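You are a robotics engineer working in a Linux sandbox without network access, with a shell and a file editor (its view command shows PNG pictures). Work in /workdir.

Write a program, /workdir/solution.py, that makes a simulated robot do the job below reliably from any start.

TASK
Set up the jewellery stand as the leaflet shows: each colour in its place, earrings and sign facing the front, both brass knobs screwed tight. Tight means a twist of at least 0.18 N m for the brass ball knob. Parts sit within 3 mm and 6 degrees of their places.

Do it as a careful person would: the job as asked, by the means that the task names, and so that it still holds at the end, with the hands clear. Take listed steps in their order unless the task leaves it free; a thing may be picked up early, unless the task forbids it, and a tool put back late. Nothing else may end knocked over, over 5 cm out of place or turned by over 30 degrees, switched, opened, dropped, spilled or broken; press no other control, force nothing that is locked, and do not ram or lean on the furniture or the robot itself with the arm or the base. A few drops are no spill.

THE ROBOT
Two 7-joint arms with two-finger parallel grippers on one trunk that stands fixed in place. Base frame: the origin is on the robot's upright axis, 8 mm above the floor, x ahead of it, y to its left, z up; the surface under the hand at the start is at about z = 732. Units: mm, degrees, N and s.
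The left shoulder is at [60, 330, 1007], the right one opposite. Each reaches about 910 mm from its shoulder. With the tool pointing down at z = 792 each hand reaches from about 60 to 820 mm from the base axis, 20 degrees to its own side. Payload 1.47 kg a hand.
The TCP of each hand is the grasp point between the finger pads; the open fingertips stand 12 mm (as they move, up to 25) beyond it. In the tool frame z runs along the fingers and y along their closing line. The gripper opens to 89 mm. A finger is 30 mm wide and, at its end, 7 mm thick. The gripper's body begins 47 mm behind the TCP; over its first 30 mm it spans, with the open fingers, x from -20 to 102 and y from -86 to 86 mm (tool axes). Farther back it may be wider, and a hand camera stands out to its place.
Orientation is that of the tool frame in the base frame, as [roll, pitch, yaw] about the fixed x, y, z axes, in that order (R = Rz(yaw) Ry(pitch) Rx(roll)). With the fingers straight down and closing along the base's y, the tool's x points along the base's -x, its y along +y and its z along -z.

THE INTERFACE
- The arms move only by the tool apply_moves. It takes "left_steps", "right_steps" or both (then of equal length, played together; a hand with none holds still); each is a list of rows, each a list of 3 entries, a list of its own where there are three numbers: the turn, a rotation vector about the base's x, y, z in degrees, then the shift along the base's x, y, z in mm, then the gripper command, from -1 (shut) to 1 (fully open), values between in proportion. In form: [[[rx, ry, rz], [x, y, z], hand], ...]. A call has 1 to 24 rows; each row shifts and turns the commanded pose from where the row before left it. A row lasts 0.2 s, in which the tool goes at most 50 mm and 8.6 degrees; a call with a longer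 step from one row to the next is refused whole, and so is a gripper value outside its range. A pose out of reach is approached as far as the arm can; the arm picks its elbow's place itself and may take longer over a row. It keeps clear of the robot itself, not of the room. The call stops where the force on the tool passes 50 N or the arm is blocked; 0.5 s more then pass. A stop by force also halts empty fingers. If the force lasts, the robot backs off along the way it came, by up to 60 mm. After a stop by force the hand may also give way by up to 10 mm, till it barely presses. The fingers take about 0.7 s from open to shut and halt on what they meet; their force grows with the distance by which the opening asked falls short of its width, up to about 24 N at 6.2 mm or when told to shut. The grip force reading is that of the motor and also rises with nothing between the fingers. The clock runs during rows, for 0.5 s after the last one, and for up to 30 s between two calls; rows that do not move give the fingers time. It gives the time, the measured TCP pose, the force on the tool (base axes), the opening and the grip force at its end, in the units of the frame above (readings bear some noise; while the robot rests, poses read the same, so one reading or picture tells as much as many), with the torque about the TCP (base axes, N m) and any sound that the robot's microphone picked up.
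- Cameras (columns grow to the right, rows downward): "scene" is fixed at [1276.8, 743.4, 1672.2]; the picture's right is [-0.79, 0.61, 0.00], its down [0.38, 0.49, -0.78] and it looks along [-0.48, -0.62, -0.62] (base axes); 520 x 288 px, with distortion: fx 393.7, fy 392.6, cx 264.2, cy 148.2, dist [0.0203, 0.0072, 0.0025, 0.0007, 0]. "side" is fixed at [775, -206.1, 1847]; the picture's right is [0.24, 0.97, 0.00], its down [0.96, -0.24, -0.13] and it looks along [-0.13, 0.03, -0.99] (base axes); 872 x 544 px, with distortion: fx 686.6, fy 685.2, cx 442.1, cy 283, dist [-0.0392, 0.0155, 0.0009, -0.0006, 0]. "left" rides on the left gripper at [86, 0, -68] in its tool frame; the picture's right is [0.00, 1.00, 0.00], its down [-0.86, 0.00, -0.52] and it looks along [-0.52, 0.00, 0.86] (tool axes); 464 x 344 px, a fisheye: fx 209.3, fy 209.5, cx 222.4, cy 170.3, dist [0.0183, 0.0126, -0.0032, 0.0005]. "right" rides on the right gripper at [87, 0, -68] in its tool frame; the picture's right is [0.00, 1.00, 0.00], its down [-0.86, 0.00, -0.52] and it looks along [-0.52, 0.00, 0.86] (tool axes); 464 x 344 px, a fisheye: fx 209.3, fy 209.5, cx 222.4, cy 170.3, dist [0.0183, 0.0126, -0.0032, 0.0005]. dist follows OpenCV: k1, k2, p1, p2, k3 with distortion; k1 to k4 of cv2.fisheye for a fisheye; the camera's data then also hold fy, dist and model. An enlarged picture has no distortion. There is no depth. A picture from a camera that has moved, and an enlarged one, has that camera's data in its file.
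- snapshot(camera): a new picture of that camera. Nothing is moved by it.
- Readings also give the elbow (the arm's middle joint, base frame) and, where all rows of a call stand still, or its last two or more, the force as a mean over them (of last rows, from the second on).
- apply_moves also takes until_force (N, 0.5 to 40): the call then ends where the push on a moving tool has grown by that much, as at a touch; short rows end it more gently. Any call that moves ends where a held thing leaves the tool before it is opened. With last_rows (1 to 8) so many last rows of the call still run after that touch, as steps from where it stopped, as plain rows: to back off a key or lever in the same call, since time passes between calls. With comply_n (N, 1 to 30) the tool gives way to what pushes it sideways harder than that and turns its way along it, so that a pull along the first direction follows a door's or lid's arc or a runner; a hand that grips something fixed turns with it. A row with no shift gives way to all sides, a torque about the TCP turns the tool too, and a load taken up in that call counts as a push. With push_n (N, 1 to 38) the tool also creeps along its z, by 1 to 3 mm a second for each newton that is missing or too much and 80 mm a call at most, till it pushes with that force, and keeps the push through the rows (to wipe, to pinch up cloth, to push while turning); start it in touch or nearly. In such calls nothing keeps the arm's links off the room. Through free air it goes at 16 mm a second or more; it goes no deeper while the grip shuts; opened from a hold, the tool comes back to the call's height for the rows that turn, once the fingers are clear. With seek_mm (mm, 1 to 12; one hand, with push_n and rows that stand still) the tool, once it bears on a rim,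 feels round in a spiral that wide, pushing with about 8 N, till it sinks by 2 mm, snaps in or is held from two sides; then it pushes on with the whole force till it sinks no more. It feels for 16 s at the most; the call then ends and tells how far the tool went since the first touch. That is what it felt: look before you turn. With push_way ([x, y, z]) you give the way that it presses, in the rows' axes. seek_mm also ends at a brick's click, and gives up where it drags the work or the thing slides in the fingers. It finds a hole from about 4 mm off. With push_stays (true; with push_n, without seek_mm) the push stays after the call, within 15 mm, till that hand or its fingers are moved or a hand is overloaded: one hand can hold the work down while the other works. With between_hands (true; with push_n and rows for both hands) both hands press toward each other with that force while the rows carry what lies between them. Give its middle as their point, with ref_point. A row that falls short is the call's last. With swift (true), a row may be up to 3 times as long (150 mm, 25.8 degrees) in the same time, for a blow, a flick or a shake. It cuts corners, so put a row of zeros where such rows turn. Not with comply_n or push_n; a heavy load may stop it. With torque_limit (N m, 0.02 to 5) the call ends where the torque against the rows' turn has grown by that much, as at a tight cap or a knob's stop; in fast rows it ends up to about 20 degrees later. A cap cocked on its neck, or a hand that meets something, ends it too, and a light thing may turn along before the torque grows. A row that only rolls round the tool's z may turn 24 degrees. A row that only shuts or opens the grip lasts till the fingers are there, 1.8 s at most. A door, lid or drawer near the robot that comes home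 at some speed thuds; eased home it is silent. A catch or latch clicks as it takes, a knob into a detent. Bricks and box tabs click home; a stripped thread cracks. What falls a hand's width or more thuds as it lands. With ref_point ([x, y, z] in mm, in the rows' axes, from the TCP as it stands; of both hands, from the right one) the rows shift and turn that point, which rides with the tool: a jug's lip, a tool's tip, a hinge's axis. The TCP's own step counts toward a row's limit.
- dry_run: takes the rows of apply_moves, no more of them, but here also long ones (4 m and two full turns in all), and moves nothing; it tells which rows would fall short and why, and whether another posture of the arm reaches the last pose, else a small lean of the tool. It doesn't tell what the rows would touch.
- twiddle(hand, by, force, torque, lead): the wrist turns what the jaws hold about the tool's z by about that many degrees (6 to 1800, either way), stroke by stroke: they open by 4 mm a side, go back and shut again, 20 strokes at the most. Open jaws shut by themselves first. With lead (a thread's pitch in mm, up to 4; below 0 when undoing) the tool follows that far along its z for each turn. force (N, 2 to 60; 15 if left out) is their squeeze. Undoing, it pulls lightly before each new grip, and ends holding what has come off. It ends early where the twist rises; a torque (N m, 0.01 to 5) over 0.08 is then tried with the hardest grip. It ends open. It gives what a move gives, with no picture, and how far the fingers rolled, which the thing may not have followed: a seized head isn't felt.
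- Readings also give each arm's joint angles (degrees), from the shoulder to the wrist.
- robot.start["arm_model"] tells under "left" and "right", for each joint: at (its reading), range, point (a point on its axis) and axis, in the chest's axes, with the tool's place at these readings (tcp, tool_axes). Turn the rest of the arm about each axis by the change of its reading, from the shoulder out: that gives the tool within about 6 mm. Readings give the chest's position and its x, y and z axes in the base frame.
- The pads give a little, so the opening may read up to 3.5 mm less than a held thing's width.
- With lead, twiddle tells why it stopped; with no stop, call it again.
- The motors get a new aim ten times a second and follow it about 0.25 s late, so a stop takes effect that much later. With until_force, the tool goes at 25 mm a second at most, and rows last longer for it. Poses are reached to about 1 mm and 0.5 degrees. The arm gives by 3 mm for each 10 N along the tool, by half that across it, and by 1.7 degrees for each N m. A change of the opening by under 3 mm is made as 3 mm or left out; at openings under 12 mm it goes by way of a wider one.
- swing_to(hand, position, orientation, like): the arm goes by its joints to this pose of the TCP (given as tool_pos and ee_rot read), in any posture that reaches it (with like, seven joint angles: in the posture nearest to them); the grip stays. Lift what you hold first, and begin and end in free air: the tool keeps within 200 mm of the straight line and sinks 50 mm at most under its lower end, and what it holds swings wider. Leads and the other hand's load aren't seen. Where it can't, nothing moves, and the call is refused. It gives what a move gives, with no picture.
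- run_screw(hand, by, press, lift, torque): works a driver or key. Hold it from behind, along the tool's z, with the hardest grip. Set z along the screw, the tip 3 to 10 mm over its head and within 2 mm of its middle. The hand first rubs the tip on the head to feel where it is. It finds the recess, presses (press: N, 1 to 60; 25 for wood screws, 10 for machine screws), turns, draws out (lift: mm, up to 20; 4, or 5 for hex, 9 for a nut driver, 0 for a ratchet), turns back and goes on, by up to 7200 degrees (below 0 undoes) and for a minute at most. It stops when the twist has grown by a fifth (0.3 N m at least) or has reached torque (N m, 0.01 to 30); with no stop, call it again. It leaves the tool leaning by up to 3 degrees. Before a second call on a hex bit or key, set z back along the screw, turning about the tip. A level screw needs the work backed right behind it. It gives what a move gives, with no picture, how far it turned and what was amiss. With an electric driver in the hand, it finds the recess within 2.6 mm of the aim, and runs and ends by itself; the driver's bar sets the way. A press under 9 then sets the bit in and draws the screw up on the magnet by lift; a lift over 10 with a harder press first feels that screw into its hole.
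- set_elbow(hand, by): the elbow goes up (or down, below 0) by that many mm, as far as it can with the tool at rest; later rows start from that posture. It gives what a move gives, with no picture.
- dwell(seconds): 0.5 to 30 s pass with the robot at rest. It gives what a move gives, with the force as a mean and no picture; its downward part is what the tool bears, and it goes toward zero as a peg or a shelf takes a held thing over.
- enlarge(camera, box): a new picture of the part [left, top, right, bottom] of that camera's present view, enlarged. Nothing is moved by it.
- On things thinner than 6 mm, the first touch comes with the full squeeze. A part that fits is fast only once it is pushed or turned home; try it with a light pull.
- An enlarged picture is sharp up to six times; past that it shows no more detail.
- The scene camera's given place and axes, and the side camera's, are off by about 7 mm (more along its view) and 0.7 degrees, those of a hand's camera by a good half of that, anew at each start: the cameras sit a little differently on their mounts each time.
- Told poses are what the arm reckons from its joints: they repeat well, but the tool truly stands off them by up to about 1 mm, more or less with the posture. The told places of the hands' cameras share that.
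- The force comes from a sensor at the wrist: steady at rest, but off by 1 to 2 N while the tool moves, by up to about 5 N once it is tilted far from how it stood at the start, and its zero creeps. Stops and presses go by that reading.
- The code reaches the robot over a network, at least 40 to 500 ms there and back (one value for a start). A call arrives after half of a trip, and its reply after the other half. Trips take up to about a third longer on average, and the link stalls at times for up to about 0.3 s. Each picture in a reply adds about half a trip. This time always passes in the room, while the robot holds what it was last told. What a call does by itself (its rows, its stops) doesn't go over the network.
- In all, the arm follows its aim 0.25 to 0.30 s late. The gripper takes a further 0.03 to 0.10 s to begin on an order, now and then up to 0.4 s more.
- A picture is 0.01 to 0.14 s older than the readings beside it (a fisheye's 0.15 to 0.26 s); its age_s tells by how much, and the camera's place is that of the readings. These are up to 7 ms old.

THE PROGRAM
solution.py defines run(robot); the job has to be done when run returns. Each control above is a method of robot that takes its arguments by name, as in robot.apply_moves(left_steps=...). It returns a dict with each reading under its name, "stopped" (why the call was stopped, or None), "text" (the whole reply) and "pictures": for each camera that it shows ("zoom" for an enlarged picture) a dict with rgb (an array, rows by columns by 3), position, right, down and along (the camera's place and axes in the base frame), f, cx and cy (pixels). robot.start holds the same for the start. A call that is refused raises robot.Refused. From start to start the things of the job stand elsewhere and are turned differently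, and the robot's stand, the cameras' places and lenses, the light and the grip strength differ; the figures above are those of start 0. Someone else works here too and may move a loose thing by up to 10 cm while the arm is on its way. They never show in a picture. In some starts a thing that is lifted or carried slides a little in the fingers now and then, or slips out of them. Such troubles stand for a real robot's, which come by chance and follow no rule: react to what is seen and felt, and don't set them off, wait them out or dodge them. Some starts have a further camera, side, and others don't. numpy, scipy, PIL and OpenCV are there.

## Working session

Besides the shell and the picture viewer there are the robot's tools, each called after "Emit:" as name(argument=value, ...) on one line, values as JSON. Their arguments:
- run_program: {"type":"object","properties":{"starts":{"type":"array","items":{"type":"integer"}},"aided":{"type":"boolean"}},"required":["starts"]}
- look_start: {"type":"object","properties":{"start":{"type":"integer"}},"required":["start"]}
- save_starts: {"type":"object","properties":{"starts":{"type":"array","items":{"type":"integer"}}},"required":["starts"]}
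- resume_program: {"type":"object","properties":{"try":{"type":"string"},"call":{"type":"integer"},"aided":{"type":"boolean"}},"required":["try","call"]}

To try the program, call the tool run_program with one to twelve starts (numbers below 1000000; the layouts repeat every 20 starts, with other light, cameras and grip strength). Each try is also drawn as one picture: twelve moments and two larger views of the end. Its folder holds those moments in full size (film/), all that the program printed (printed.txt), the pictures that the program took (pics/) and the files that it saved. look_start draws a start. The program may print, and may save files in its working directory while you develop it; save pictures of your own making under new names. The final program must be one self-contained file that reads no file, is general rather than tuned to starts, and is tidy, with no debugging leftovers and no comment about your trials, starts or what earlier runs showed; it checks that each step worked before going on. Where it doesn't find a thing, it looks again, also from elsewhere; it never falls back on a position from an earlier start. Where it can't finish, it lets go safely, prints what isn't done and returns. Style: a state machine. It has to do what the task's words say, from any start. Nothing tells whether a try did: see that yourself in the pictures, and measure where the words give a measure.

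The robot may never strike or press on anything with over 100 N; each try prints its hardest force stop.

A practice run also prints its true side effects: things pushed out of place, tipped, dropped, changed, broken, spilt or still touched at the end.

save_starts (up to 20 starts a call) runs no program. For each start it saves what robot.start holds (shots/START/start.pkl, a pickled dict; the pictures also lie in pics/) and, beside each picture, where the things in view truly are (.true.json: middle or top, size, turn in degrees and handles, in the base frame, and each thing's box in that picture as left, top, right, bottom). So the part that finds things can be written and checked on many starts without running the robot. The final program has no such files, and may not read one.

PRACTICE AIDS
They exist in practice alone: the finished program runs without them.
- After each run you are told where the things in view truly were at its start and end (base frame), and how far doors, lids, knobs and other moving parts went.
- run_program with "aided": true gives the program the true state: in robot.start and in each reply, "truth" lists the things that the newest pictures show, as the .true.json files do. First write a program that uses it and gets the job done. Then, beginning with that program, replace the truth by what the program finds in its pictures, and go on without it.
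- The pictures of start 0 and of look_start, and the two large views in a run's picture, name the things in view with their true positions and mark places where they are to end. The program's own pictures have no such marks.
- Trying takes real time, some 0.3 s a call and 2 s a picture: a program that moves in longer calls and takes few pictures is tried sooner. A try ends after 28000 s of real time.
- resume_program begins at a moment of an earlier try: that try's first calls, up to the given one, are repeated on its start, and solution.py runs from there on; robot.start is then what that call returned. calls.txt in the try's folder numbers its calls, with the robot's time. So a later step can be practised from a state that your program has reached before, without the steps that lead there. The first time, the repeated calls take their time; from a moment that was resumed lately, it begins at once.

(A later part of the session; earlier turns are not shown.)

```bash
cd /workdir && cat src/60_job.py
```

```text
# ---------------------------------------------------------------------------
# The job, as a state machine
# ---------------------------------------------------------------------------

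SIGHTING = 25.0
MOST_SETBACKS, MOST_MISSES, MOST_NUDGES = 15, 4, 10
KNOB_OPENING = KNOB_WIDTH + 12
TIGHT, FIRM = 0.21, 0.26  # N m: the least twist that counts, and the twist to aim at


@dataclass(eq=False)
class Step:
    """Filling one place on the stand or, if there are solids to keep off, moving a part out of their way."""

    kind: str
    index: int = 0
    part: Thing = None
    keep_off: list = field(default_factory=list)
    tight: bool = False
    done: bool = False
    plans: int = 0
    setbacks: int = 0
    nudges: int = 0
    balance: float = 0.3  # Where the top of a card or the sign is thought to be when it stands on its edge.

    def takes(self, part):
        return part.kind == self.kind and (self.kind not in LEAFLET_COLOURS
                                           or part.colour == LEAFLET_COLOURS[self.kind][self.index])

    def __str__(self):
        return f"clearing away the {self.part}" if self.keep_off else f"{self.kind} {self.index + 1}"


def sits_at(part, place):
    """Whether a part is straight and fully down in a place, which then holds it within the tolerance."""
    off, period = inverse(place) @ part.pose, SYMMETRY[part.kind]
    twist = abs((heading(off[:3, 0]) + period / 2) % period - period / 2) if period else 0
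    miss = apply(off, part.shape.middle) - part.shape.middle
    return norm(miss[:2]) < 5 and abs(miss[2]) < 2.8 and max(tilt_of(off), twist) < 4.5


def lean_in(part, slot):
    """The angle by which a card or the sign leans forward in its slot."""
    top = apply(inverse(slot) @ part.pose, 2 * part.shape.middle * Z)
    return float(np.clip(np.degrees(top[0] / (top[2] - 5)), -SLOT_PLAY, SLOT_PLAY))


class Job:
    """Each state is a method that returns the next state, or raises a Setback."""

    def __init__(self, robot):
        link, self.scene = Link(robot), Scene()
        self.hands = left, right = [Hand(link, self.scene, side) for side in ("left", "right")]
        left.other, right.other = right, left
        self.lookout = Lookout(self.scene, self.hands)
        self.steps = [Step(kind, index) for kind, places in PLACES.items() for index in range(len(places))]
        self.step, self.hand, self.move, self.target = self.steps[0], right, None, None
        self.snags, self.failed = collections.Counter(), collections.defaultdict(list)
        self.stroke, self.turned, self.misses = [], 0.0, 0
        self.surveyed = self.inspected = self.nudged = False

    def run(self, state=State.SURVEY):
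        while state:
            try:
                state = getattr(self, "on_" + state.name.lower())()
            except Setback as setback:
                print(f"{self.step}: {setback}")
                self.step.setbacks += 1
                state = State.RECOVER if self.step.setbacks < MOST_SETBACKS else State.FINISH

    @property
    def part(self):
        return self.step.part

    def place(self, step):
        return self.scene.places(step.kind)[step.index]

    def planner(self):
        return Planner(self.scene, self.hands, self.part, self.failed[self.part])

    def entry(self, reach):
        """How far above a station the part begins to engage with it."""
        return FITS[self.part.kind][1] if reach.station.seat else 0

    def tool_for_pick(self):
        return self.part.pose @ self.move.pick.variant @ self.move.grasp.pose

    def tool_over(self, pose, height):
        return shift(z=height) @ pose @ self.move.put.variant @ inverse(self.hand.grip)

    def height_left(self):
        """How far the held part is above its target."""
        return (self.hand.tool - self.tool_over(self.target, 0))[2, 3]

    def blame_grasp(self, complaint):
        self.failed[self.part].append(copy.copy(self.move))
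        return Setback(complaint)

    def clear_away(self, parts, solids):
        self.steps[:0] = [Step(part.kind, part=part, keep_off=solids) for part in parts]
        return State.CHOOSE

    def judge(self, otherwise):
        """The state that follows from where the part has just been seen."""
        step, part, place = self.step, self.part, self.place(self.step)
        if step.keep_off:
            step.done = all(gap_between((part.shape, part.pose), solid, 45) >= 45 if solid[0] is SHAPES["plinth"]
                            else gap_between((part.shape, part.pose), solid, 12) >= 12 for solid in step.keep_off)
        elif step.kind == "knob":
            miss = apply(inverse(place), part.pose[:3, 3])
            threaded = norm(miss[:2]) < 5 and abs(miss[2]) < 7
            if threaded and not step.tight:
                return State.MOUNT
            step.done = step.tight = threaded
        elif step.kind in SLOTTED:
            lean = lean_in(part, place)
            step.done = sits_at(part, place @ turn(lean * Y, 5 * Z))
            if step.done and self.inspected and abs(lean) > np.interp(step.nudges, [0, MOST_NUDGES], [2.2, SLOT_PLAY]):
                step.done = False
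                return State.NUDGE
        elif step.kind in ("post", "bridge") and any(other.tight for other in self.steps):
            step.done = self.scene.is_built_in(part)
        else:
            step.done = sits_at(part, place)
        return State.CHOOSE if step.done else otherwise

    def on_survey(self):
        scene, kinds = self.scene, list(PLACES)
        for hand in self.hands:
            if scene.plinth.pose is not None:
                hand.park()
            hand.unfold()
        self.lookout.survey()
        self.surveyed = True
        if self.part:
            return State.CHOOSE
        self.steps.sort(key=lambda s: (kinds.index(s.kind), -norm(self.place(s)[:3, 3] - scene.tray_of(s.kind).middle)))
        return self.clear_away(scene.overshadowed(), [(scene.plinth.shape, scene.plinth.pose)])

    def on_choose(self):
        """Take the next step. Among steps of one kind, parts that have given trouble come last."""
        waiting = [step for step in self.steps if not step.done]
        if not self.surveyed or not waiting:
            return State.INSPECT if self.surveyed else State.SURVEY
        waiting.sort(key=lambda step: self.inspected and step.kind not in SLOTTED)
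        placed = [step.part for step in self.steps if step.done and not step.keep_off]
        pairs = [(step, part) for step in waiting for part in self.scene.parts
                 if step.kind == waiting[0].kind and step.takes(part) and part not in placed]

        def rank(pair):
            step, part = pair
            there = part.pose is not None and norm((part.pose - self.place(step))[:3, 3]) < 8
            return (not there, self.snags[part], waiting.index(step), part is not step.part,
                    999 if part.pose is None else tilt_of(part.pose))

        self.step, self.step.part = (waiting[0], waiting[0].part) if waiting[0].keep_off else min(pairs, key=rank)
        return State.LOCATE

    def on_locate(self):
        part = self.part
        if not self.surveyed:
            return State.SURVEY
        self.scene.settle()
        least = PLAIN if part.doubtful else PASSABLE
        if not (part.pose is not None and self.lookout.locate(part, part.pose, least) or self.lookout.search(part)):
            self.snags[part] += 1
            raise Setback(f"the {part} is nowhere to be seen")
        return self.judge(State.PLAN)

    def on_plan(self):
        step, part, planner = self.step, self.part, self.planner()
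        step.plans += 1
        if step.plans % 5 == 0:
            raise Setback(f"the {part} is taking many moves")
        if step.keep_off:
            self.move = planner.carry_aside(step.keep_off)
            step.done = not self.move
            return State.APPROACH if self.move else State.CHOOSE
        way = way_into(part.kind, self.place(step))
        if not self.scene.in_the_way(part, way):
            self.move = planner.first_carry(self.place(step))
            if not self.move and (self.snags[part] or planner.stray_plate or len(PLACES[part.kind]) == 1):
                self.move = planner.drag(self.place(step))
            if not self.move:
                self.snags[part] += 1
                raise Setback(f"no grip takes the {part} to its place for now")
            if self.move.manner is State.GRASP:
                return State.APPROACH
            way = way_along(part.pose, self.move.put.station.pose)
        blockers = self.scene.in_the_way(part, way)
        return self.clear_away(blockers, [(part.shape, pose) for pose in way]) if blockers else State.APPROACH

    def on_approach(self):
        self.hand = hand = self.move.hand
        part = self.part
        hand.hover(self.tool_for_pick(), self.move.pick.opening)
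        score, pose = self.scene.refind(part, hand.zoom(part.middle, part.shape.radius + 15))
        if score < FAINT:
            raise self.blame_grasp(f"the {part} is no longer where it was")
        part.pose, self.inspected = pose, False
        return self.move.manner

    def on_pull(self):
        self.hand.descend(self.tool_for_pick())
        return self.draw_near(functools.partial(self.hand.move, until_force=8))

    def on_drag(self):
        self.hand.lower_to(shift(z=2) @ self.tool_for_pick())
        self.hand.press(2, 5)
        return self.draw_near(functools.partial(self.hand.slide, force=5))

    def draw_near(self, along):
        hand, end = self.hand, self.move.put.station.pose
        tool = end @ self.move.put.variant @ self.move.grasp.pose
        along(straight(hand.aim, shift(z=(hand.aim - tool)[2, 3]) @ tool, 3))
        hand.rise(HOVER)
        self.part.pose = end
        return State.LOCATE

    def on_grasp(self):
        hand, own_weight = self.hand, self.hand.weight
        if hand.lower_to(self.tool_for_pick()) > 2:
            raise self.blame_grasp("the fingers have met something on their way down")
        if self.part.kind in SLOTTED and self.scene.gap_below(finger_shape(hand.opening), self.tool_for_pick()) < 6.5:
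            hand.open(self.move.grasp.width + 5)  # So thin a plate is caught only by fingertips that touch the ground.
            hand.press(1, 2)
        self.part.pose = self.part.pose @ self.move.pick.variant
        if not hand.pinch(self.part, self.move.grasp.width):
            raise self.blame_grasp(f"the fingers have not shut on the {self.part}")
        if not hand.lift(min(HOVER, self.entry(self.move.pick) + 22), own_weight):
            raise self.blame_grasp(f"the {self.part} does not come up freely")
        self.misses = 0
        return State.CARRY

    def on_carry(self):
        hand, tool = self.hand, self.tool_over(self.move.put.station.pose, 0)
        if not (hand.try_travel(shift(z=self.entry(self.move.put) + SIGHTING) @ tool) and hand.clear_elbow(tool)):
            raise self.blame_grasp(f"there is no clear way for the {self.part}")
        return State.ALIGN

    def on_align(self):
        """Measure the held part and its target in the same pictures."""
        scene, hand, part, move, station = self.scene, self.hand, self.part, self.move, self.move.put.station
        mouth = apply(station.pose, self.entry(move.put) * Z)
        pictures = [hand.zoom((part.middle + mouth) / 2, part.shape.radius + SIGHTING), hand.snapshot()]
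        if hand.regrip(pictures[0]) and self.misses < MOST_MISSES:
            self.misses += 1
            move.put = self.planner().put_down(hand, station) or move.put
            return State.CARRY
        board, change = scene.board_under(station.pose), None
        if board:
            change = scene.anchor(board, pictures, part)
        if change is not None:
            station.pose = change @ station.pose
        elif board is scene.plinth:
            self.surveyed = False
            raise Setback("the plinth is no longer where it was")
        on_stand = station.seat and board is scene.plinth
        self.target = scene.true_place(part.kind, station.pose, pictures) if on_stand else station.pose
        return State.SEAT if station.seat else State.SET_DOWN

    def on_seat(self):
        """Press the part home, rubbing it over the rim if it does not sink at once."""
        hand, kind, entry = self.hand, self.part.kind, self.entry(self.move.put)
        above, home = self.tool_over(self.target, entry + 2.5), FITS[kind][2]
        hand.go(straight(hand.aim, above, 7) + [above])
        weight = hand.weight
        hand.press(entry + 2.5, 6)
        if hand.weight > weight - 3.5:
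            hand.press(3, 6)
        if self.height_left() > home:
            hand.slide([shift(*point) @ hand.aim for point in (*circle(1.5, 0, 10), 0 * Z)], 3)
            hand.press(self.height_left(), 6)
        self.misses += 1
        if -7 < self.height_left() <= home or (kind in SLOTTED and self.misses >= MOST_MISSES):
            return State.RELEASE
        hand.rise(9)
        if kind == "knob" and hand.weight > weight + 0.6:  # The post comes along, so the thread has taken.
            hand.press(9, 6)
            return State.RELEASE
        hand.rise(entry + 5 + max(0, 18 - self.height_left()))
        if self.misses >= MOST_MISSES:
            raise self.blame_grasp(f"the {self.part} does not go into its place")
        return State.CARRY

    def on_set_down(self):
        self.hand.lower_to(self.tool_over(self.target, -0.5))
        return State.RELEASE

    def on_release(self):
        self.hand.open(self.move.put.opening)
        self.hand.rise(HOVER)
        variant = self.move.put.variant
        self.part.pose = self.target @ variant if tilt_of(variant) < 1 else self.target
        return State.VERIFY if self.move.put.station.goal else State.LOCATE

    def on_verify(self):
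        scene, part = self.scene, self.part
        score, pose = scene.find_in(part, [self.hand.zoom(part.middle, part.shape.radius + 15)], part.pose)
        if score < LIKELY or part.doubtful:
            return State.LOCATE
        part.pose = pose
        return self.judge(State.LOCATE)

    def on_nudge(self):
        """Straighten a plate: tip it back, which brings its foot to the slot's front, and ease its top forward."""
        step, side = self.step, np.sign(lean_in(self.part, self.place(self.step)))
        step.nudges, self.nudged = step.nudges + 1, True
        if side > 0:
            self.poke(1, -4.8)
        step.balance = self.poke(-1, np.clip(step.balance - side * (step.nudges > 1), -2.5, 2.5))
        self.part.pose = self.place(step)
        return State.VERIFY

    def poke(self, side, aim):
        """Push a plate's top from the front (1) or from behind (-1) to an aim. Returns where it has been pushed to."""
        self.hand, touch = hand, _ = self.planner().poke(self.place(self.step), side)

        def tool_at(x):
            return self.place(self.step) @ shift(x) @ touch.pose

        hand.hover(tool_at(side * RUN_UP), touch.width)
        self.scene.anchor(self.scene.plinth, [hand.zoom(self.part.middle, 70), hand.snapshot()])
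        hand.descend(tool_at(side * RUN_UP))
        hand.move(straight(hand.aim, tool_at(aim), 1) + [tool_at(aim)], until_force=3)
        reached = (hand.tool - tool_at(0))[:3, 3] @ self.place(self.step)[:3, 0]
        hand.go(straight(hand.aim, tool_at(aim + 5 * side), 1.5))
        hand.rise(HOVER)
        return reached

    def on_mount(self):
        """Bring open fingers round a knob that sits on its thread."""
        self.scene.settle()
        self.target = self.place(self.step)
        self.target[:2, 3] = (self.target[:2, 3] + self.part.pose[:2, 3]) / 2
        self.hand, self.stroke = self.planner().stroke(shift(z=1.5) @ self.target)
        self.turned = 0.0
        self.hand.hover(self.stroke[0], KNOB_OPENING)
        self.hand.descend(self.stroke[0])
        return State.SCREW

    def on_screw(self):
        """Turn the knob by one stroke, and come back with open fingers."""
        hand, axis_point = self.hand, self.target[:3, 3]
        if self.turned > 1.7 * THREAD_TURNS * 360:
            raise Setback("the knob turns without getting tight")
        slack = hand.twist(axis_point)
        if not hand.shut(KNOB_WIDTH):
            raise Setback("the fingers have not shut on the knob")
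        resists = hand.move(self.stroke, torque_limit=0.15) or hand.twist(axis_point) > slack + 0.1
        self.unwind()
        return State.TIGHTEN if resists else State.SCREW

    def unwind(self):
        hand, stroke = self.hand, self.stroke
        here = np.argmin([norm(turn_between(tool, hand.tool)) for tool in stroke])
        self.turned += 10 + here * norm(turn_between(*stroke[:2]))
        hand.open(KNOB_OPENING)
        hand.go(straight(hand.aim, stroke[here]) + stroke[here::-1])

    def on_tighten(self):
        """Turn the knob on in small steps, until the wrist feels a firm twist."""
        hand, axis_point = self.hand, self.target[:3, 3]
        slack, most = hand.twist(axis_point), 0.0
        hand.shut(KNOB_WIDTH)
        for yaw in np.arange(2.5, min(33, 7.5 * len(self.stroke) - 7), 2.5):
            hand.go([turn(-yaw * Z, axis_point) @ self.stroke[0]] * 2)
            most = max(most, hand.twist(axis_point) - slack)
            if most >= FIRM:
                break
        self.unwind()
        if most < TIGHT:
            return State.SCREW
        print(f"{self.step}: tightened with {most:.2f} N m")
        self.step.tight, self.part.pose = True, self.target
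        hand.rise(HOVER)
        return State.VERIFY

    def on_inspect(self):
        """Look the stand over. Go back to the plates, which any jolt may tip, and to all that is not plainly home."""
        scene = self.scene
        if self.inspected and not self.nudged:
            return State.FINISH
        self.inspected, self.nudged = True, False
        pictures = self.lookout.views(scene.plinth.middle + 40 * Z, 170)
        scene.anchor(scene.plinth, pictures)
        for step in (step for step in self.steps if not step.keep_off and step.kind != "post"):
            part = step.part
            score = scene.find_in(part, pictures, self.place(step))[0]
            step.done = score > FAINT and sits_at(part, self.place(step)) and step.kind not in SLOTTED
        return State.CHOOSE

    def on_recover(self):
        """Take a held part back to where it came from, or else set it down where it is; then get clear."""
        hand, move, step = self.hand, self.move, self.step
        if step.setbacks % 4 == 0:  # Things may not be where they are thought to be.
            self.surveyed, step.done = False, bool(step.keep_off)
        if hand.held and move.pick:
            move.put, move.pick, self.misses = move.pick, None, 0
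            return State.CARRY
        for hand in self.hands:
            hand.withdraw()
        return State.CHOOSE

    def on_finish(self):
        for hand in self.hands:
            try:
                hand.withdraw()
                hand.park()
            except Setback as setback:
                print(f"Getting clear: {setback}")
        waiting = [str(step) for step in self.steps if not step.done and not step.keep_off]
        print("Not done: " + ", ".join(waiting) if waiting else "The stand is set up.")


def run(robot):
    Job(robot).run()
```

```bash
cd /workdir && cat src/45_hand.py src/40_arm.py
```

```text
# ---------------------------------------------------------------------------
# The hands: moving, gripping and looking
# ---------------------------------------------------------------------------

ROWS_PER_CALL, SETTLING_ROWS = 24, 3
HIGH = 1130.0


class Setback(Exception):
    """A step has not worked out; the job goes on from a fresh look."""


def pointing_down(point, azimuth, lean=0.0):
    """A tool pose with the camera's side toward the azimuth, and the fingers leaning that way."""
    return shift(*point) @ turn(azimuth * Z) @ turn(-lean * Y) @ turn(180 * X)


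def straight(start, end, step=30.0):
    """The poses on a straight line, without the first, at most step mm apart."""
    count = int(max(norm(end[:3, 3] - start[:3, 3]) / step, norm(turn_between(start, end)) / 6)) + 1
    return [blend(start, end, share) for share in np.arange(1, count + 1) / count]


class Link:
    """The robot, with its latest readings."""

    def __init__(self, robot):
        self.robot, self.readings = robot, dict(robot.start)

    def call(self, name, **arguments):
        try:
            reply = getattr(self.robot, name)(**arguments)
        except self.robot.Refused as refusal:
            raise Setback(f"{name} was refused: {refusal}") from refusal
        self.readings.update(reply)
        return reply


class Hand:
    def __init__(self, link, scene, side):
        self.link, self.scene, self.side, self.sign = link, scene, side, 1 if side == "left" else -1
        self.arm, self.camera = Arm(link.readings, side), None
        shot = link.readings["pictures"].get(side) or link.call("snapshot", camera=side)["pictures"][side]
        self.camera = Camera(shot, self.tool)
        self.rest = pointing_down([400, 600 * self.sign, HIGH - 60], 30 * self.sign, 5)
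        self.other = None
        self.aim, self.command = self.tool, 1.0
        self.held, self.grip, self.width = None, None, 0.0

    def reading(self, name):
        return np.array(self.link.readings[f"{self.side}_{name}"], float)

    @property
    def tool(self):
        pose = shift(*self.reading("tool_pos") + (self.camera.bias if self.camera else 0))
        pose[:3, :3] = Rotation.from_euler("xyz", self.reading("ee_rot"), degrees=True).as_matrix()
        return pose

    @property
    def opening(self):
        return float(np.clip(self.reading("grip_width"), 0, OPEN))

    @property
    def weight(self):
        return -self.reading("force")[2]

    @property
    def twisted(self):
        """Whether the elbow has crept far to one side, as it does over many moves."""
        _, pitch, swivel = np.abs(self.reading("joint angles")[:3])
        return swivel * max(0.2, np.sin(np.radians(pitch))) > 18

    def call(self, name, **arguments):
        reply = self.link.call(name, **arguments)
        if self.held:
            self.held.pose = self.tool @ self.grip
        if name not in ("snapshot", "enlarge"):
            self.aim = self.tool
        return reply

    def move(self, path, **options):
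        """Go through a list of poses, one in each row. Returns why the robot stopped short, or None."""
        rows = [[turn_between(a, b).tolist(), (b - a)[:3, 3].tolist(), self.command]
                for a, b in zip([self.aim, *path], path)]
        for first in range(0, len(rows), ROWS_PER_CALL):
            steps = {f"{self.side}_steps": rows[first:first + ROWS_PER_CALL]}
            stopped = self.call("apply_moves", **steps, **options)["stopped"]
            if self.held and (self.opening < min(3, 0.4 * self.width) or "left the tool" in (stopped or "")):
                lost, self.held = self.held, None
                lost.pose = shift(z=-self.scene.gap_below(lost.shape, lost.pose)) @ lost.pose
                lost.doubtful = lost.kind in SLOTTED
                raise Setback(f"the {lost} has slipped out of the fingers")
            if stopped:
                return stopped
        if "push_n" not in options and norm((path[-1] - self.tool)[:3, 3]) < 2:
            self.aim = blend(path[-1], self.tool, 0.5)  # The joints stick a little, so a reading is only half believed.
        return None

    def go(self, path):
        """Move through free air."""
        stopped = self.move(path)
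        if stopped:
            raise Setback(f"the {self.side} arm was stopped: {stopped}")

    def lower_to(self, tool):
        """Come straight down to a pose, feeling for anything in the way. Returns the height that is left."""
        top = max(0, (self.aim - tool)[2, 3])
        first, *others = [shift(z=z) @ tool for z in (*range(302, 13, -8), 8, 4, 1.5, 0, 0) if z <= top]
        self.move(straight(self.aim, first) + others, until_force=5)
        return (self.tool - tool)[2, 3]

    def descend(self, tool):
        if self.lower_to(tool) > 2:
            raise Setback("the fingers have met something on their way down")

    def twist(self, axis_point):
        """The torque (N m) with which the fingers turn something clockwise about an upright axis."""
        lever = (self.tool[:3, 3] - axis_point) / 1000
        return (self.reading("wrist_torque") + np.cross(lever, self.reading("force")))[2]

    def press(self, depth, force):
        """Sink by about a depth until the tool bears down with a force, giving way to the sides."""
        self.move([self.aim] * min(ROWS_PER_CALL, int(8 + depth / 2.5)), push_n=force, push_way=[0, 0, -1], comply_n=1)

    def slide(self, path, force):
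        """Go along a level path while bearing down with a force."""
        self.move(path, push_n=force, push_way=[0, 0, -1])

    def rise(self, height):
        start = self.aim
        self.go([shift(z=min(z, height)) @ start for z in (2, 6, *np.arange(14, height + 12 * SETTLING_ROWS, 12))])

    def open(self, width):
        """Bring the fingers to an opening; whatever they hold is let go."""
        command = float(np.clip(2 * width / OPEN - 1, -1, 1))
        if abs(command - self.command) > 0.02:
            self.command, self.held = command, None
            self.go([self.aim] * 2)

    def shut(self, width):
        """Shut the fingers. Returns whether they have met something of about that width."""
        self.open(0)
        return max(0.3 * width, width - 4) < self.opening < width + 4

    def pinch(self, part, width):
        """Take hold of a part. Returns whether that has worked."""
        if self.shut(width):
            grip = inverse(self.tool) @ part.pose
            self.held, self.width = part, self.opening
            self.grip = shift(y=-apply(grip, part.shape.middle * Z)[1]) @ grip
        return self.held is not None

    def lift(self, height, own_weight):
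        """Lift the held part and return True, or put it back if it slides far or brings something else along."""
        for risen, step in ((6, 6), (height, height - 6)):
            self.rise(step)
            if self.weight > own_weight + 3 or self.opening < self.width - 4:
                self.press(risen, 3)
                self.open(self.width + 8)
                return False
        return True

    def regrip(self, picture):
        """Measure how the held part sits in the fingers. Returns whether it has slid."""
        part, tool, solids = self.held, self.tool, self.scene.solids(self.held)

        def fitted(tilt, reach, spreads):
            def pose_of(values):
                return tool @ shift(*values[:3]) @ turn(values[3:] + tilt * Y, 15 * Z) @ self.grip

            return pose_of(adjust([(picture, part.shape, pose_of, solids)], spreads, reach))

        def evidence(pose):
            """Only edges that run across the picture speak for a slide, and a long slide needs more of them."""
            matches, normals = edge_matches(picture, part.shape, pose, solids)
            way = norm(apply(pose, part.shape.cloud) - apply(snug, part.shape.cloud)).max()
            belief = np.interp(way, [0, 1.5, 30], [1, 0.75, 0.35])
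            return belief * matches.sum() / max(len(matches), 1) * (matches @ normals[:, 1] ** 2)

        snug = fitted(0, 2.5, [0.3, 0.3, 0.3, 1, 0.15, 1])
        slid = [fitted(tilt, reach, [6, 1, 6, 1, 8, 1]) for tilt in both_ways((8, 16, 26)) for reach in (4, 10)]
        pose = max([snug, *slid], key=evidence)
        moved = norm(apply(pose, part.shape.middle) - part.middle) > 3 or angle(pose[:3, 2], part.pose[:3, 2]) > 4
        part.pose, self.grip = pose, inverse(tool) @ pose
        return moved

    def withdraw(self):
        """Set down whatever the hand holds, let go, and rise clear."""
        if self.held:
            self.lower_to(shift(z=-max(0, self.scene.gap_below(self.held.shape, self.held.pose))) @ self.aim)
        if self.command < -0.9 and self.opening > 1:
            self.open(self.opening + 12)
        self.held = None
        if self.room(self.tool, self.opening) < 10:
            self.rise(HOVER)

    def room(self, tool, opening):
        """The gap between the scene and the hand, with what it holds, at a pose."""
        gap = self.scene.room(hand_shape(round(opening)), tool, self.held)
        return min(gap, self.scene.room(self.held.shape, tool @ self.grip, self.held)) if self.held else gap

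    def sweep_room(self, tool, *openings):
        """The same, at its least, while the fingers go from one opening to another."""
        return min(self.room(tool, opening) for opening in np.linspace(*openings, 5))

    def hover(self, tool, opening):
        """Set the fingers, where they can sweep nothing along, and go to above a pose."""
        height = next(z for z in itertools.count(0, 15)
                      if self.sweep_room(shift(z=z) @ self.tool, self.opening, opening) > 3)
        if height:
            self.rise(height)
        self.open(opening)
        self.travel(shift(z=HOVER) @ tool)
        self.clear_elbow(tool)

    def clear_elbow(self, tool):
        """Raise the elbow if the arm would come near something on its way to a pose. Returns whether it is clear."""
        def gap():
            postures = self.arm.follow(self.reading("joint angles"), straight(self.tool, tool))
            return 0 if postures is None else self.scene.room_for_balls(*self.arm.balls(postures), self.held).min()

        if gap() < 12:
            self.call("set_elbow", hand=self.side, by=150)
        return gap() > -3

    def passable(self, path, caution):
        """Whether the arm can follow a path and keeps clear of the scene, the more so the greater the caution."""
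        postures = self.arm.follow(self.reading("joint angles"), path)
        if postures is None:
            return False
        middles, radii = self.arm.balls(np.vstack([self.reading("joint angles"), postures]))
        gaps = self.scene.room_for_balls(middles, radii, self.held)
        if gaps.min() < min(5.0, gaps[0] - 1):
            return False
        poses = [self.tool, *path]
        ends = [(pose[:3, 3], self.room(pose, self.opening)) for pose in (poses[0], poses[-1])]
        for pose in (pose for a, b in zip(poses, path) for pose in straight(a, b, 14.0)):
            needed = min(9 * caution, *(gap - 1 + 0.15 * caution ** 2 * norm(pose[:3, 3] - end) for end, gap in ends))
            if self.room(pose, self.opening) < needed:
                return False
        return True

    def routes(self, goal):
        """Paths to a pose, lowest first: up, across as the joints go, and down. The wrist may turn early or late."""
        start = self.tool
        if norm((goal - start)[:3, 3]) < 80 and norm(turn_between(start, goal)) < 25:
            yield straight(start, goal)
        levels = min(start[2, 3], goal[2, 3]) + np.array([0, 20, 45, 75, 110, 150, 200, 260, 330])
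        for lead, level in itertools.product((0, 0.7, -0.7), levels):
            tops = []
            for end in (start, goal):
                inward = unit((self.arm.shoulder - end[:3, 3]) * [1, 1, 0])
                above = shift(z=max(0, level - end[2, 3])) @ end
                postures, strains = self.arm.postures([shift(*by * inward) @ above for by in (0, 10, 25, 50, 100, 170)])
                tops.append(postures[np.argmax(strains < np.inf)])
            halfway = tops[0] + (tops[1] - tops[0]) * (1 + lead * np.sign(np.arange(7) - 3.5)) / 2
            across = self.arm.forward(np.r_[np.linspace(tops[0], halfway, 120), np.linspace(halfway, tops[1], 120)])[0]
            length = np.cumsum([max(norm((b - a)[:3, 3]) / (32 if self.held else 42), norm(turn_between(a, b)) / 6.5)
                                for a, b in zip(across, across[1:])])
            steps = np.flatnonzero(np.diff(np.floor(length), prepend=0))
            yield straight(start, across[0]) + list(across[steps]) + [across[-1]] + straight(across[-1], goal)

    def try_travel(self, goal):
        """Go to a pose if there is a clear path to it. Returns whether there was one."""
        if goal is not self.rest:
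            self.other.park()
            if self.twisted and not self.held:
                self.park()
        for _ in range(2):
            for caution, path in itertools.product((1.0, 0.3), self.routes(goal)):
                if self.passable(path, caution):
                    self.go(path + [goal] * SETTLING_ROWS)
                    return True
            self.call("set_elbow", hand=self.side, by=150)
        return False

    def travel(self, goal):
        if not self.try_travel(goal):
            raise Setback(f"the {self.side} arm finds no clear way")

    def park(self):
        if norm((self.rest - self.tool)[:3, 3]) > 70 or self.twisted:
            self.try_travel(self.rest)
            self.unfold()

    def unfold(self):
        """From any posture: rise above everything on the table, and swing to the place of rest."""
        self.move(straight(self.tool, shift(z=max(0, HIGH - self.tool[2, 3])) @ self.tool))
        above = shift(z=HIGH - self.rest[2, 3]) @ self.rest
        self.call("swing_to", hand=self.side, position=above[:3, 3].tolist(),
                  orientation=Rotation.from_matrix(above[:3, :3]).as_euler("xyz", degrees=True).tolist(),
                  like=self.arm.postures(above)[0][0].tolist())

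    def snapshot(self):
        return Picture(self.call("snapshot", camera=self.side)["pictures"][self.side], self.camera, self.opening)

    def zoom(self, point, radius):
        """An enlarged picture of what lies within a radius of a point."""
        wide, seen = self.camera.wide, apply(inverse(self.tool @ self.camera.mount), point)
        half = np.clip(wide.shot["f"] * np.arctan(radius / norm(seen)), 24, 0.4 * wide.size.min())
        middle = np.clip(wide.lens(seen), half, wide.size - half)
        reply = self.call("enlarge", camera=self.side, box=[*(middle - half).tolist(), *(middle + half).tolist()])
        return Picture(reply["pictures"]["zoom"], self.camera, self.opening)

    def viewpoints(self, point, distance, earlier, part):
        """Poses from which the camera sees a point from another side than the earlier pictures, the best first."""
        azimuth = heading(point - self.arm.shoulder)
        sides = np.array([turn(bearing * Z)[:3, :3] @ turn(slant * Y)[:3, 2]
                          for slant in (8, 20, 32, 45) for bearing in range(0, 360, 30)])
        targets = point + np.vstack([circle(8, 6, 6), [[0, 0, 6]]])
        tools, costs = [], []
        for side in sides:
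            eye = point + distance * side
            hidden = np.any([shape.hides(apply(inverse(pose), targets), apply(inverse(pose), eye))
                             for shape, pose in self.scene.solids(part)], axis=0).mean()
            cost = (8 * hidden + abs(angle(side, Z) - 24) / 15
                    + sum(max(0, 32 - angle(side, picture.eye - point)) / 5 for picture in earlier))
            if part and part.doubtful and abs(part.pose[2, 0]) < 0.5:
                cost += angle(side, part.pose[:3, 0]) / 3
            for twist, lean in itertools.product((-70, -35, 0, 35, 70), (0, 15, 30, 45)):
                tool = pointing_down(eye, azimuth + twist, lean) @ shift(*-self.camera.mount[:3, 3])
                off_centre = angle((tool @ self.camera.mount)[:3, :3] @ [0, -0.15, 1], -side)
                if off_centre < 24:
                    tools.append(tool)
                    costs.append(cost + (off_centre / 18) ** 2 + norm(turn_between(self.tool, tool)) / 150)
        postures, strains = self.arm.postures(tools)
        costs = np.where(self.scene.room_for_balls(*self.arm.balls(postures)) > 25, costs + strains, np.inf)
        for index in np.argsort(costs)[:np.isfinite(costs).sum()]:
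            if tools[index][2, 3] > self.scene.table + 90 and self.sweep_room(tools[index], 0, OPEN) >= 12:
                yield tools[index]
# ---------------------------------------------------------------------------
# The arms: where they reach, and how much room they need
# ---------------------------------------------------------------------------

EASY_POSTURE = np.array([0.0, 30, 0, 100, 0, 60, 0])
LONGEST_STRETCH = 641.0
AWKWARD = 10.0  # The strain of a wrist that is straight or bent backward.


class Arm:
    """The kinematics of an arm. Its methods take and give whole stacks of postures and poses."""

    def __init__(self, start, side):
        model, chest = start["arm_model"][side], shift(*start["chest position"])
        chest[:3, :3] = np.transpose(start["chest axes"])
        self.at, self.range = np.array(model["at"]), np.array(model["range"])
        self.points, self.axes = apply(chest, model["point"]), unit(model["axis"] @ chest[:3, :3].T)
        self.tool = shift(*apply(chest, model["tcp"]))
        self.tool[:3, :3] = Rotation.from_matrix(chest[:3, :3] @ np.transpose(model["tool_axes"])).as_matrix()
        self.shoulder = self.points[1]
        self.crosses = [np.cross(np.eye(3), axis) for axis in self.axes]

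    def forward(self, joints):
        """The tool's poses, and a point and the direction of each joint's axis."""
        angles = np.radians(joints - self.at)[..., None, None]
        rotation, offset, points, axes = np.tile(np.eye(3), (len(joints), 1, 1)), 0, [], []
        for i, cross in enumerate(self.crosses):
            points.append(rotation @ self.points[i] + offset)
            axes.append(rotation @ self.axes[i])
            step = np.sin(angles[:, i]) * cross + (1 - np.cos(angles[:, i])) * (cross @ cross)
            rotation = rotation + rotation @ step
            offset = points[-1] - rotation @ self.points[i]
        tools = np.tile(np.eye(4), (len(joints), 1, 1))
        tools[:, :3, :3], tools[:, :3, 3] = rotation, offset
        return tools @ self.tool, np.stack(points, 1), np.stack(axes, 1)

    def approach(self, joints, tools, rounds, moving=np.ones(7)):
        """The postures that come nearest to the poses by the least motion, and by how far they miss them."""
        for _ in range(rounds + 1):
            reached, points, axes = self.forward(joints)
            turns = Rotation.from_matrix(tools[:, :3, :3] @ reached[:, :3, :3].transpose(0, 2, 1)).as_rotvec()
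            errors = np.c_[(tools - reached)[:, :3, 3] / 1000, turns]
            slopes = np.dstack([np.cross(axes, reached[:, None, :3, 3] - points) / 1000, axes]) * moving[:, None]
            pull = np.linalg.solve(slopes.transpose(0, 2, 1) @ slopes + 2e-5 * np.eye(6), errors[..., None])
            steps = np.degrees(slopes @ pull)[..., 0]
            steps *= np.minimum(1, 25 / np.maximum(np.abs(steps).max(1, keepdims=True), 1e-9))
            joints = np.clip(joints + steps, self.range[:, 0] + 6, self.range[:, 1] - 6)
            joints[:, 3] = np.minimum(joints[:, 3], 152)
        return joints, norm(errors * [1000, 1000, 1000, 200, 200, 200])

    def postures(self, tools, any_wrist=False):
        """Postures with the elbow up for these poses, and the strain of each: infinite if it is out of reach."""
        tools = np.reshape(tools, (-1, 4, 4))
        joints = np.tile(EASY_POSTURE, (len(tools), 1))
        out = tools[:, :3, 3] - 247 * tools[:, :3, 2] - self.shoulder
        joints[:, 0] = np.degrees(np.arctan2(out[:, 1], out[:, 0])) * np.sign(self.axes[0, 2])
        easy, _, axes = self.forward(joints)
        relative = easy[:, :3, :3].transpose(0, 2, 1) @ tools[:, :3, :3]
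        roll = np.arctan2(relative[:, 1, 0] - relative[:, 0, 1], relative[:, 0, 0] + relative[:, 1, 1])
        joints[:, 6] = np.degrees(roll) * np.sign((axes[:, 6] * easy[:, :3, 2]).sum(1))
        joints, missed = self.approach(joints, tools, 9, np.arange(7) != 2)
        stretch = norm(self.forward(joints)[1][:, 4] - self.shoulder)
        strain = ((np.maximum(stretch - 600, 0) / 30) ** 2 + (joints[:, 6] / 130) ** 2 + (joints[:, 4] / 70) ** 4
                  + (np.maximum(30 - joints[:, 5], 0) / 15) ** 2)
        easy_wrist = (joints[:, 5] > 8) & (np.abs(joints[:, [4, 6]]) < [100, 160]).all(1)
        strain[~easy_wrist] = AWKWARD if any_wrist else np.inf
        return joints, np.where((missed < 0.5) & (stretch < LONGEST_STRETCH), strain, np.inf)

    def follow(self, joints, path):
        """The postures that the arm takes along a path of poses, or None if it cannot keep to it."""
        postures = [np.array([joints], float)]
        for tool in path:
            posture, missed = self.approach(postures[-1], tool[None], 2)
            if missed[0] > 1.5:
                return None
            postures.append(posture)
        return np.vstack(postures[1:])

    def balls(self, joints):
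        """The middles of balls that cover the arm down to the gripper, for each posture, and their radii."""
        tools, points, axes = self.forward(np.reshape(joints, (-1, 7)))
        shoulder, upper, elbow, wrist = points[:, 1:5].transpose(1, 0, 2)
        back = unit(axes[:, 4] * ((elbow - wrist) * axes[:, 4]).sum(1, keepdims=True))
        elbow_out, wrist_out = (axes[:, i] * np.sign(self.shoulder[1]) for i in (3, 5))
        sag = 4 * unit(elbow - wrist - 342 * back)
        flange, crown = (tools[:, :3, 3] - behind * tools[:, :3, 2] for behind in (170, 290))
        links = [(shoulder, upper, 48, 12), (elbow - 30 * elbow_out, elbow + 80 * elbow_out, 46, 6),
                 (elbow + 55 * elbow_out, wrist + 200 * back + sag, 42, 9),
                 (elbow + 80 * elbow_out, wrist + 260 * back + 75 * elbow_out, 44, 5),
                 (wrist + 260 * back + sag, wrist + 130 * back + sag, 44, 7), (wrist + 110 * back + sag, wrist, 42, 6),
                 (wrist + 130 * back + 25 * wrist_out, wrist + 30 * back + 70 * wrist_out, 40, 6),
                 (wrist - 20 * wrist_out, wrist + 72 * wrist_out, 41, 5), (crown, flange, 46, 6),
                 (wrist, flange, 44, 5)]
        middles = np.concatenate([np.linspace(a, b, count, axis=1) for a, b, _, count in links], axis=1)
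        return middles, np.concatenate([np.full(count, radius) for *_, radius, count in links])
```

```bash
cd /workdir && cat dev.py m48.py m66.py dbg.py; cat src/55_look.py
```

```text
from tools import *
import time,sys,os
np.set_printoptions(precision=2,suppress=True,linewidth=170)
def load(g,upto=99):
    for f in sorted(glob.glob('/workdir/src/*.py')):
        if int(os.path.basename(f)[:2])<=upto: exec(compile(open(f).read(),f,'exec'),g)
def draw(pic,items,z=1,col=(0,0,255)):
    im=cv2.resize(np.ascontiguousarray(pic.shot['rgb'][:,:,::-1]),None,fx=z,fy=z,interpolation=cv2.INTER_CUBIC)
    for it in items:
        _,px,_=pic.outline(it[0],it[1],it[2] if len(it)>2 else [])
        for u,v in np.round((px+.5)*z-.5).astype(int): im[v:v+1+(z>1.5),u:u+1+(z>1.5)]=col
    return im
def toolpose(r,h):
    T=np.eye(4);T[:3,:3]=Rot.from_euler('xyz',r[h+'_ee_rot'],degrees=True).as_matrix();T[:3,3]=r[h+'_tool_pos'];return T
def offline(g,run,name='s.pkl'):
    s=int(run.split('start')[1].split('/')[0]);S=pickle.load(open(f'{run}/{name}','rb'));sc=g['Scene']();sc.table=S['table']
    for k,t in sc.fixed.items(): t.pose=S['fixed'][k]
    for t,p in zip(sc.parts,S['parts']): t.pose=p
    st=S.get('start') or pickle.load(open(f'shots/{s}/start.pkl','rb'))
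    cams={h:g['Camera'](st['pictures'][h],toolpose(st,h)) for h in('left','right')}
    for c,m in zip(cams.values(),S['cams']): c.mount,c.gains=m
    return sc,cams,lambda n,h,w=88.9:g['Picture'](loadpic(glob.glob(f'{run}/pics/{n:03d}*.png')[0]),cams[h],w)
def jobat(g,run,n):
    class Un(pickle.Unpickler):
        def persistent_load(self,k): return g[k]
    f=[f for f in sorted(glob.glob(f'/workdir/runs/{run}/j*.pkl')) if int(f[-8:-4])>=n][0]
    job,state,pics=Un(open(f,'rb')).load();cam={h.side:h.camera for h in job.hands}
    return job,{k:g['Picture'](shot,cam[side],w) for k,side,w,shot in pics}
def d(a,b): return np.r_[(b-a)[:3,3],Rot.from_matrix(b[:3,:3]@a[:3,:3].T).as_rotvec(degrees=True)]
from dev import *
load(globals())
for run,n in [a.split('@') for a in sys.argv[1:]]:
    job,pics=jobat(globals(),run,int(n));job.failed.clear();t0=time.time();P=job.planner();m=P.first_carry(job.place(job.step)) or P.drag(job.place(job.step))
    print(run,n,job.part,m and (m.hand.side,round(m.cost,1),m.manner,m.put.station.pose[:3,3],tilt_of(m.put.station.pose@m.put.variant)),'%.0fs'%(time.time()-t0))
from dev import *
load(globals())
for run,n0,n in [('057_start312',94,96),('057_start312',212,214),('057_start312',97,99)]:
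    job,_=jobat(globals(),run,n0);j2,pics=jobat(globals(),run,n);picture=pics[n-1];self=job.hand
    part, tool, solids = self.held, self.tool, self.scene.solids(self.held);m=shift(*part.shape.middle)
    def fitted(tilt, reach, spreads):
        def pose_of(values): return tool @ shift(*values[:3]) @ turn(values[3:] + tilt * Y, 15 * Z) @ self.grip
        return pose_of(adjust([(picture, part.shape, pose_of, solids)], spreads, reach))
    def show(t,pose):
        ma,no=edge_matches(picture,part.shape,pose,solids);print('  ',t,d(self.grip@m,inverse(tool)@pose@m),'mean %.2f across %.1f'%(ma.mean(),ma@no[:,1]**2))
    print(run,n,'tool x',tool[:3,0]);show('snug',fitted(0, 2.5, [0.3, 0.3, 0.3, 1, 0.15, 1]))
    for t in(0,8,-8):
        for r in(4,10): show((t,r),fitted(t,r,[6,1,6,1,8,1]))
    for r in(4,10): show(('shift',r),fitted(0,r,[6,1,6,1,.15,1]))
import pickle,time,os,sys
np.set_printoptions(precision=1,suppress=True,linewidth=200)
LOG=open('log.txt','w');CALLS=[0];PICS=[];OLD={}
def log(*a): print(*a,file=LOG,flush=True)
def d(a,b): return np.r_[(b-a)[:3,3],turn_between(a,b)]
_call=Link.call
def call(self,name,**k):
    CALLS[0]+=1;r=_call(self,name,**k)
    snd=[l for l in r['text'].split('\n') if l.lower().startswith(('sound','heard','micro'))]
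    if r.get('stopped') or snd: log('   call',CALLS[0],name,r.get('stopped'),snd)
    return r
Link.call=call
def keep(f):
    def g(self,*a):
        p=f(self,*a);p.n=CALLS[0];p.side=self.side;PICS.append(p);return p
    return g
Hand.zoom=keep(Hand.zoom);Hand.snapshot=keep(Hand.snapshot)
_fit=fit
def fit(pictures,shape,pose,blockers,*a,**k):
    r=_fit(pictures,shape,pose,blockers,*a,**k);who=sys._getframe(1).f_code.co_name
    if who.startswith('on_') or who in('anchor','true_place'):
        nm=[n for n,s in SHAPES.items() if s is shape][0];m=shift(*shape.middle)
        fr=_fit(pictures,shape,r,blockers,1.6,5,3,3)
        log('   fit',who,nm,d(pose@m,r@m),'sup',np.array([100*edge_support(p,shape,r,blockers)[0] for p in pictures]).round(),'free',d(r@m,fr@m))
    return r
_find_in=Scene.find_in
def find_in(self,t,pics,seat):
    s,p=_find_in(self,t,pics,seat)
    if sys._getframe(1).f_code.co_name.startswith('on_'): log('   fit find_in',t,'%.2f'%s,None if p is None else d(seat,p))
    return s,p
Scene.find_in=find_in
ONLY=None
_survey=Job.on_survey
def on_survey(self):
    r=_survey(self)
    if ONLY: self.steps=[s for s in self.steps if s.kind in ONLY]
    return r
Job.on_survey=on_survey
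_regrip=Hand.regrip
def regrip(self,p):
    old=self.grip;r=_regrip(self,p);m=shift(*self.held.shape.middle)
    log('   regrip',r,d(old@m,self.grip@m),'sup %.2f'%edge_support(p,self.held.shape,self.held.pose,self.scene.solids(self.held))[0]);return r
Hand.regrip=regrip
_press=Hand.press
def press(self,*a):
    t=self.tool;_press(self,*a);log('   press',d(t,self.tool)[:3],self.reading('force'))
Hand.press=press
def save(job,state):
    sc=job.scene;pics=[]
    for p in PICS:
        im=np.ascontiguousarray(p.shot['rgb'][:,:,::-1])
        for t in sc.known():
            _,px,_=p.outline(t.shape,t.pose,sc.solids(t))
            for u,v in np.round(px).astype(int): im[v,u]=(0,0,255) if t.colour not in('red','pink') else (255,255,0)
        cv2.imwrite('o%04d_%s.png'%(p.n,job.last),im)
        pics.append((p.n,p.side,p.opening,p.shot))
    PICS.clear();OLD.setdefault(CALLS[0],[]).extend(pics);pics=OLD[CALLS[0]];[OLD.pop(k) for k in list(OLD) if k!=CALLS[0]];link=job.hands[0].link;keepers=link.robot,link.readings;link.robot=None;link.readings={k:v for k,v in link.readings.items() if k not in('pictures','text')}
    with open('j%04d.pkl'%CALLS[0],'wb') as f: Pk(f).dump((job,state.name if state else None,pics))
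    link.robot,link.readings=keepers
class Pk(pickle.Pickler):
    def reducer_override(self,o):
        if isinstance(o,Picture): return object.__new__,(Picture,),{k:v for k,v in o.__dict__.items() if not(isinstance(v,np.ndarray) and v.nbytes>1e5) and k not in('tints','slopes')}
        return NotImplemented
    def persistent_id(self,o): return o.__name__ if isinstance(o,type) and globals().get(o.__name__) is o else None
class Un(pickle.Unpickler):
    def persistent_load(self,n): return globals()[n]
class Stop(Exception): pass
def traced(name):
    f=getattr(Job,name)
    def g(self):
        self.last=name[3:]+'_'+self.step.kind+('X' if self.step.keep_off else str(self.step.index));t0=time.process_time();old=self.part.pose if self.part else None
        if STOP(self,name[3:]): raise Stop()
        try: r=f(self)
        except Setback as e: log(CALLS[0],self.last,'SETBACK',e);save(self,State.RECOVER);raise
        x='';h=self.hand;p=self.part
        if name=='on_survey': x=[self.scene.table,self.scene.plinth.middle]+[np.r_[d(h.camera.told,h.camera.mount),h.camera.bias] for h in self.hands]+[str(p) for p in self.scene.parts if p.pose is None]
        if name=='on_locate': x=str(p),p.middle,'tilt %.0f'%angle(p.pose[:3,2],Z),'' if old is None else d(old,p.pose)[:3]
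        if name=='on_plan' and r==State.APPROACH: m=self.move;x=m.hand.side,'cost %.1f'%m.cost,m.manner.name,'goal' if m.put.station.goal else m.put.station.pose[:3,3],'lean %.0f/%.0f tilt %.0f'%(angle(self.tool_for_pick()[:3,2],-Z),angle((m.put.station.pose@m.put.variant@m.grasp.pose)[:3,2],-Z),tilt_of(m.put.station.pose@m.put.variant)),m.pick.opening,m.put.opening
        if name=='on_nudge': x=h.side,'lean %.0f'%angle(h.tool[:3,2],-Z),'from %.1f'%apply(inverse(self.place(self.step))@old,2*p.shape.middle*Z)[0],'balance %.1f'%self.step.balance,'w',h.opening
        if name=='on_mount': x=h.side,len(self.stroke),'lean %.0f'%angle(self.stroke[0][:3,2],-Z)
        if name=='on_tighten': x=r.name,self.turned
        if name in('on_grasp','on_carry'): x=h.opening,h.reading('grasp_force'),h.reading('force')
        if name=='on_seat': x=r.name,d(self.tool_over(self.target,0),h.tool),h.reading('force')
        if name=='on_verify': x=self.step.done,apply(inverse(self.place(self.step)),p.middle)-p.shape.middle,turn_between(np.eye(4),inverse(self.place(self.step))@p.pose),'lean %.1f'%lean_in(p,self.place(self.step)),[(t['name'][:4],t['tilt']) for t in h.link.readings.get('truth',[]) if 'card' in t['name']]
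        if name not in('on_choose','on_release','on_screw','on_approach','on_carry','on_align') or r==State.CARRY: log(CALLS[0],self.last,*x,'%.0fs'%(time.process_time()-t0))
        save(self,r);return r
    setattr(Job,name,g)
STOP=lambda job,name:False
RESUME=None
def AFTER(job): pass
def run(robot):
    for n in dir(Job):
        if n.startswith('on_'): traced(n)
    t0=time.time()
    if RESUME:
        job,state,_=Un(open('/workdir/runs/%s/j%04d.pkl'%RESUME,'rb')).load();state=State[state];CALLS[0]=RESUME[1]
        link=job.hands[0].link;link.robot,link.readings=robot,dict(robot.start)
    else: job,state=Job(robot),State.SURVEY
    try: job.run(state)
    except Stop: AFTER(job)
    T=job.hands[0].link.readings.get('truth')
    if T: print('tilts',' '.join('%s%d'%(t['name'].split()[-1][:2],t.get('tilt',0)) for t in T if t.get('tilt',0)>0))
    import resource;print('real %.0f s, cpu %.0f s, %d MB'%(time.time()-t0,time.process_time(),resource.getrusage(0).ru_maxrss/1024))
# ---------------------------------------------------------------------------
# Looking round
# ---------------------------------------------------------------------------


class Lookout:
    """Takes the hand cameras to where they can see, and keeps the scene up to date."""

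    def __init__(self, scene, hands):
        self.scene, self.hands = scene, hands

    def nearest_hands(self, point):
        return sorted(self.hands, key=lambda hand: 5 * norm(point - hand.arm.shoulder) + norm(point - hand.tool[:3, 3]))

    def view(self, point, radius, earlier, of, by):
        hands = sorted(self.nearest_hands(point), key=lambda hand: hand is not by)
        for hand, farther in itertools.product(hands, (0, 80)):
            viewpoints = hand.viewpoints(point, max(230, 1.7 * radius) + farther, earlier, of)
            if any(map(hand.try_travel, itertools.islice(viewpoints, 0, 30, 10))):
                hand.open(OPEN)
                return hand.zoom(point, radius)
        raise Setback("no camera gets a view of the place")

    def views(self, point, radius, of=None, by=None):
        """Pictures from two sides of what is round a point: of a certain part, and by a certain hand if it can."""
        first = self.view(point, radius, [], of, by)
        return [first, self.view(point, radius, [first], of, by)]

    def finger_views(self, hand):
        """Pictures of the hand's own fingers, which also tell roughly where its camera sits."""
        views = []
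        for opening in (44, OPEN):
            hand.open(opening)
            hand.call("dwell", seconds=0.5)
            views.append(hand.zoom(hand.tool[:3, 3], 0.8 * opening))
        sights = [(view, finger_shape(view.opening), lambda by, tool=view.tool: tool @ shift(*by), None)
                  for view in views]
        hand.camera.mount = shift(*-adjust(sights, [5, 5, 5], 10)) @ hand.camera.mount
        return views

    def find_furniture(self, pictures, reach):
        """Find the plinth, and the trays and the leaflet within reach mm of their places beside it. Returns success."""
        scene, fresh = self.scene, Scene()
        score, fresh.plinth.pose = fresh.find_fixed(fresh.plinth, pictures, [680, 0], 320, range(0, 360, 4))
        if score < LIKELY:
            return False
        fresh.table, yaws = fresh.plinth.pose[2, 3], heading(fresh.row[:3, 0]) + np.arange(-40, 41, 4)
        for tray, side in zip(fresh.boards[1:], (-1, 1)):
            score, tray.pose = fresh.find_fixed(tray, pictures, apply(fresh.row, 350 * side * Y), reach, yaws)
            tray.pose[2, 3] = fresh.table
            if score < 0.7 * LIKELY:
                return False
        score, fresh.leaflet.pose = fresh.find_leaflet(pictures, reach)
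        if score < 0.7 * LIKELY:
            return False
        if scene.plinth.pose is not None:
            fresh.plinth.pose = fresh.row @ inverse(scene.row) @ scene.plinth.pose
            scene.shift_board(scene.plinth, fresh.row @ inverse(scene.row))
        scene.table = fresh.table
        for kind, thing in fresh.fixed.items():
            scene.fixed[kind].pose = thing.pose
        return True

    def survey(self):
        """Find everything on the table, and calibrate the cameras on the way."""
        scene, overviews, fingers = self.scene, [], []
        for x, y, reach in ((620, 300, 140), (600, 200, 220), (560, 400, 300)):
            for hand in self.hands:
                hand.go(straight(hand.tool, pointing_down([x, y * hand.sign, 1095], -10 * hand.sign, 20)))
                fingers += self.finger_views(hand)
                overviews.append(hand.snapshot())
                hand.go(straight(hand.tool, hand.tool @ turn(-90 * hand.sign * Z)))
                overviews.append(hand.snapshot())
                hand.go(straight(hand.tool, hand.rest))
            if self.find_furniture(overviews, reach):
                break
        else:
            raise Setback("the plinth, its trays and the leaflet were not all found")
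        close = {tray.kind: self.views(tray.middle - 20 * X, 215) for tray in scene.boards[1:]}
        close["plinth"] = sum((self.views(scene.plinth.middle - 20 * X, 200, by=hand) for hand in self.hands), [])
        pictures = sum(close.values(), overviews)
        scene.calibrate([hand.camera for hand in self.hands], pictures, fingers)
        scene.leaflet.pose = scene.find_leaflet(overviews, reach)[1]
        for hand in self.hands:
            scene.balance_colours(hand.camera, pictures)
        loose = [part for part in scene.parts if not scene.is_built_in(part)]
        for part in loose:
            part.pose = None
        for part in sorted(loose, key=lambda part: (part.colour == "grey", -part.shape.radius)):
            tray = scene.tray_of(part.kind)
            score, pose = scene.find(part, close[tray.kind], tray.middle, 250)
            if score > FAINT:
                part.pose = scene.tidied(part, pose)
        for part in loose:
            if part.pose is None:
                self.search(part)

    def locate(self, part, before, least=PASSABLE):
        """Measure the pose of a part from nearby. Returns whether it is about where it was thought to be."""
        scene = self.scene
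        for _ in range(3):
            expected = part.middle
            pictures = self.views(expected, part.shape.radius + 30, of=part)
            score, pose = scene.find(part, pictures, expected, 25)
            if score < least:
                break
            part.pose = scene.tidied(part, pose)
            if part.kind in SLOTTED:
                scene.orient(part, pictures, before)
            if norm((part.middle - expected)[:2]) < 25:
                return True
        return False

    def search(self, part):
        """Look for a part round where it was last seen, and then all over the table. Returns whether it is found."""
        scene = self.scene
        before = scene.tray_of(part.kind).pose if part.pose is None else part.pose
        last = np.array([*apply(before, part.shape.middle)[:2], scene.table + TRAY_TOP])
        patches = apply(scene.row, list(itertools.product((-70, 130), range(-480, 481, 240), [TRAY_TOP])))
        for middle in [last, *sorted(patches, key=lambda patch: norm(patch - last))]:
            part.pose = None
            score, part.pose = scene.find(part, self.views(middle, 170), middle, 150)
            if score > FAINT and self.locate(part, before):
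                return True
        part.pose = None
        return False
```

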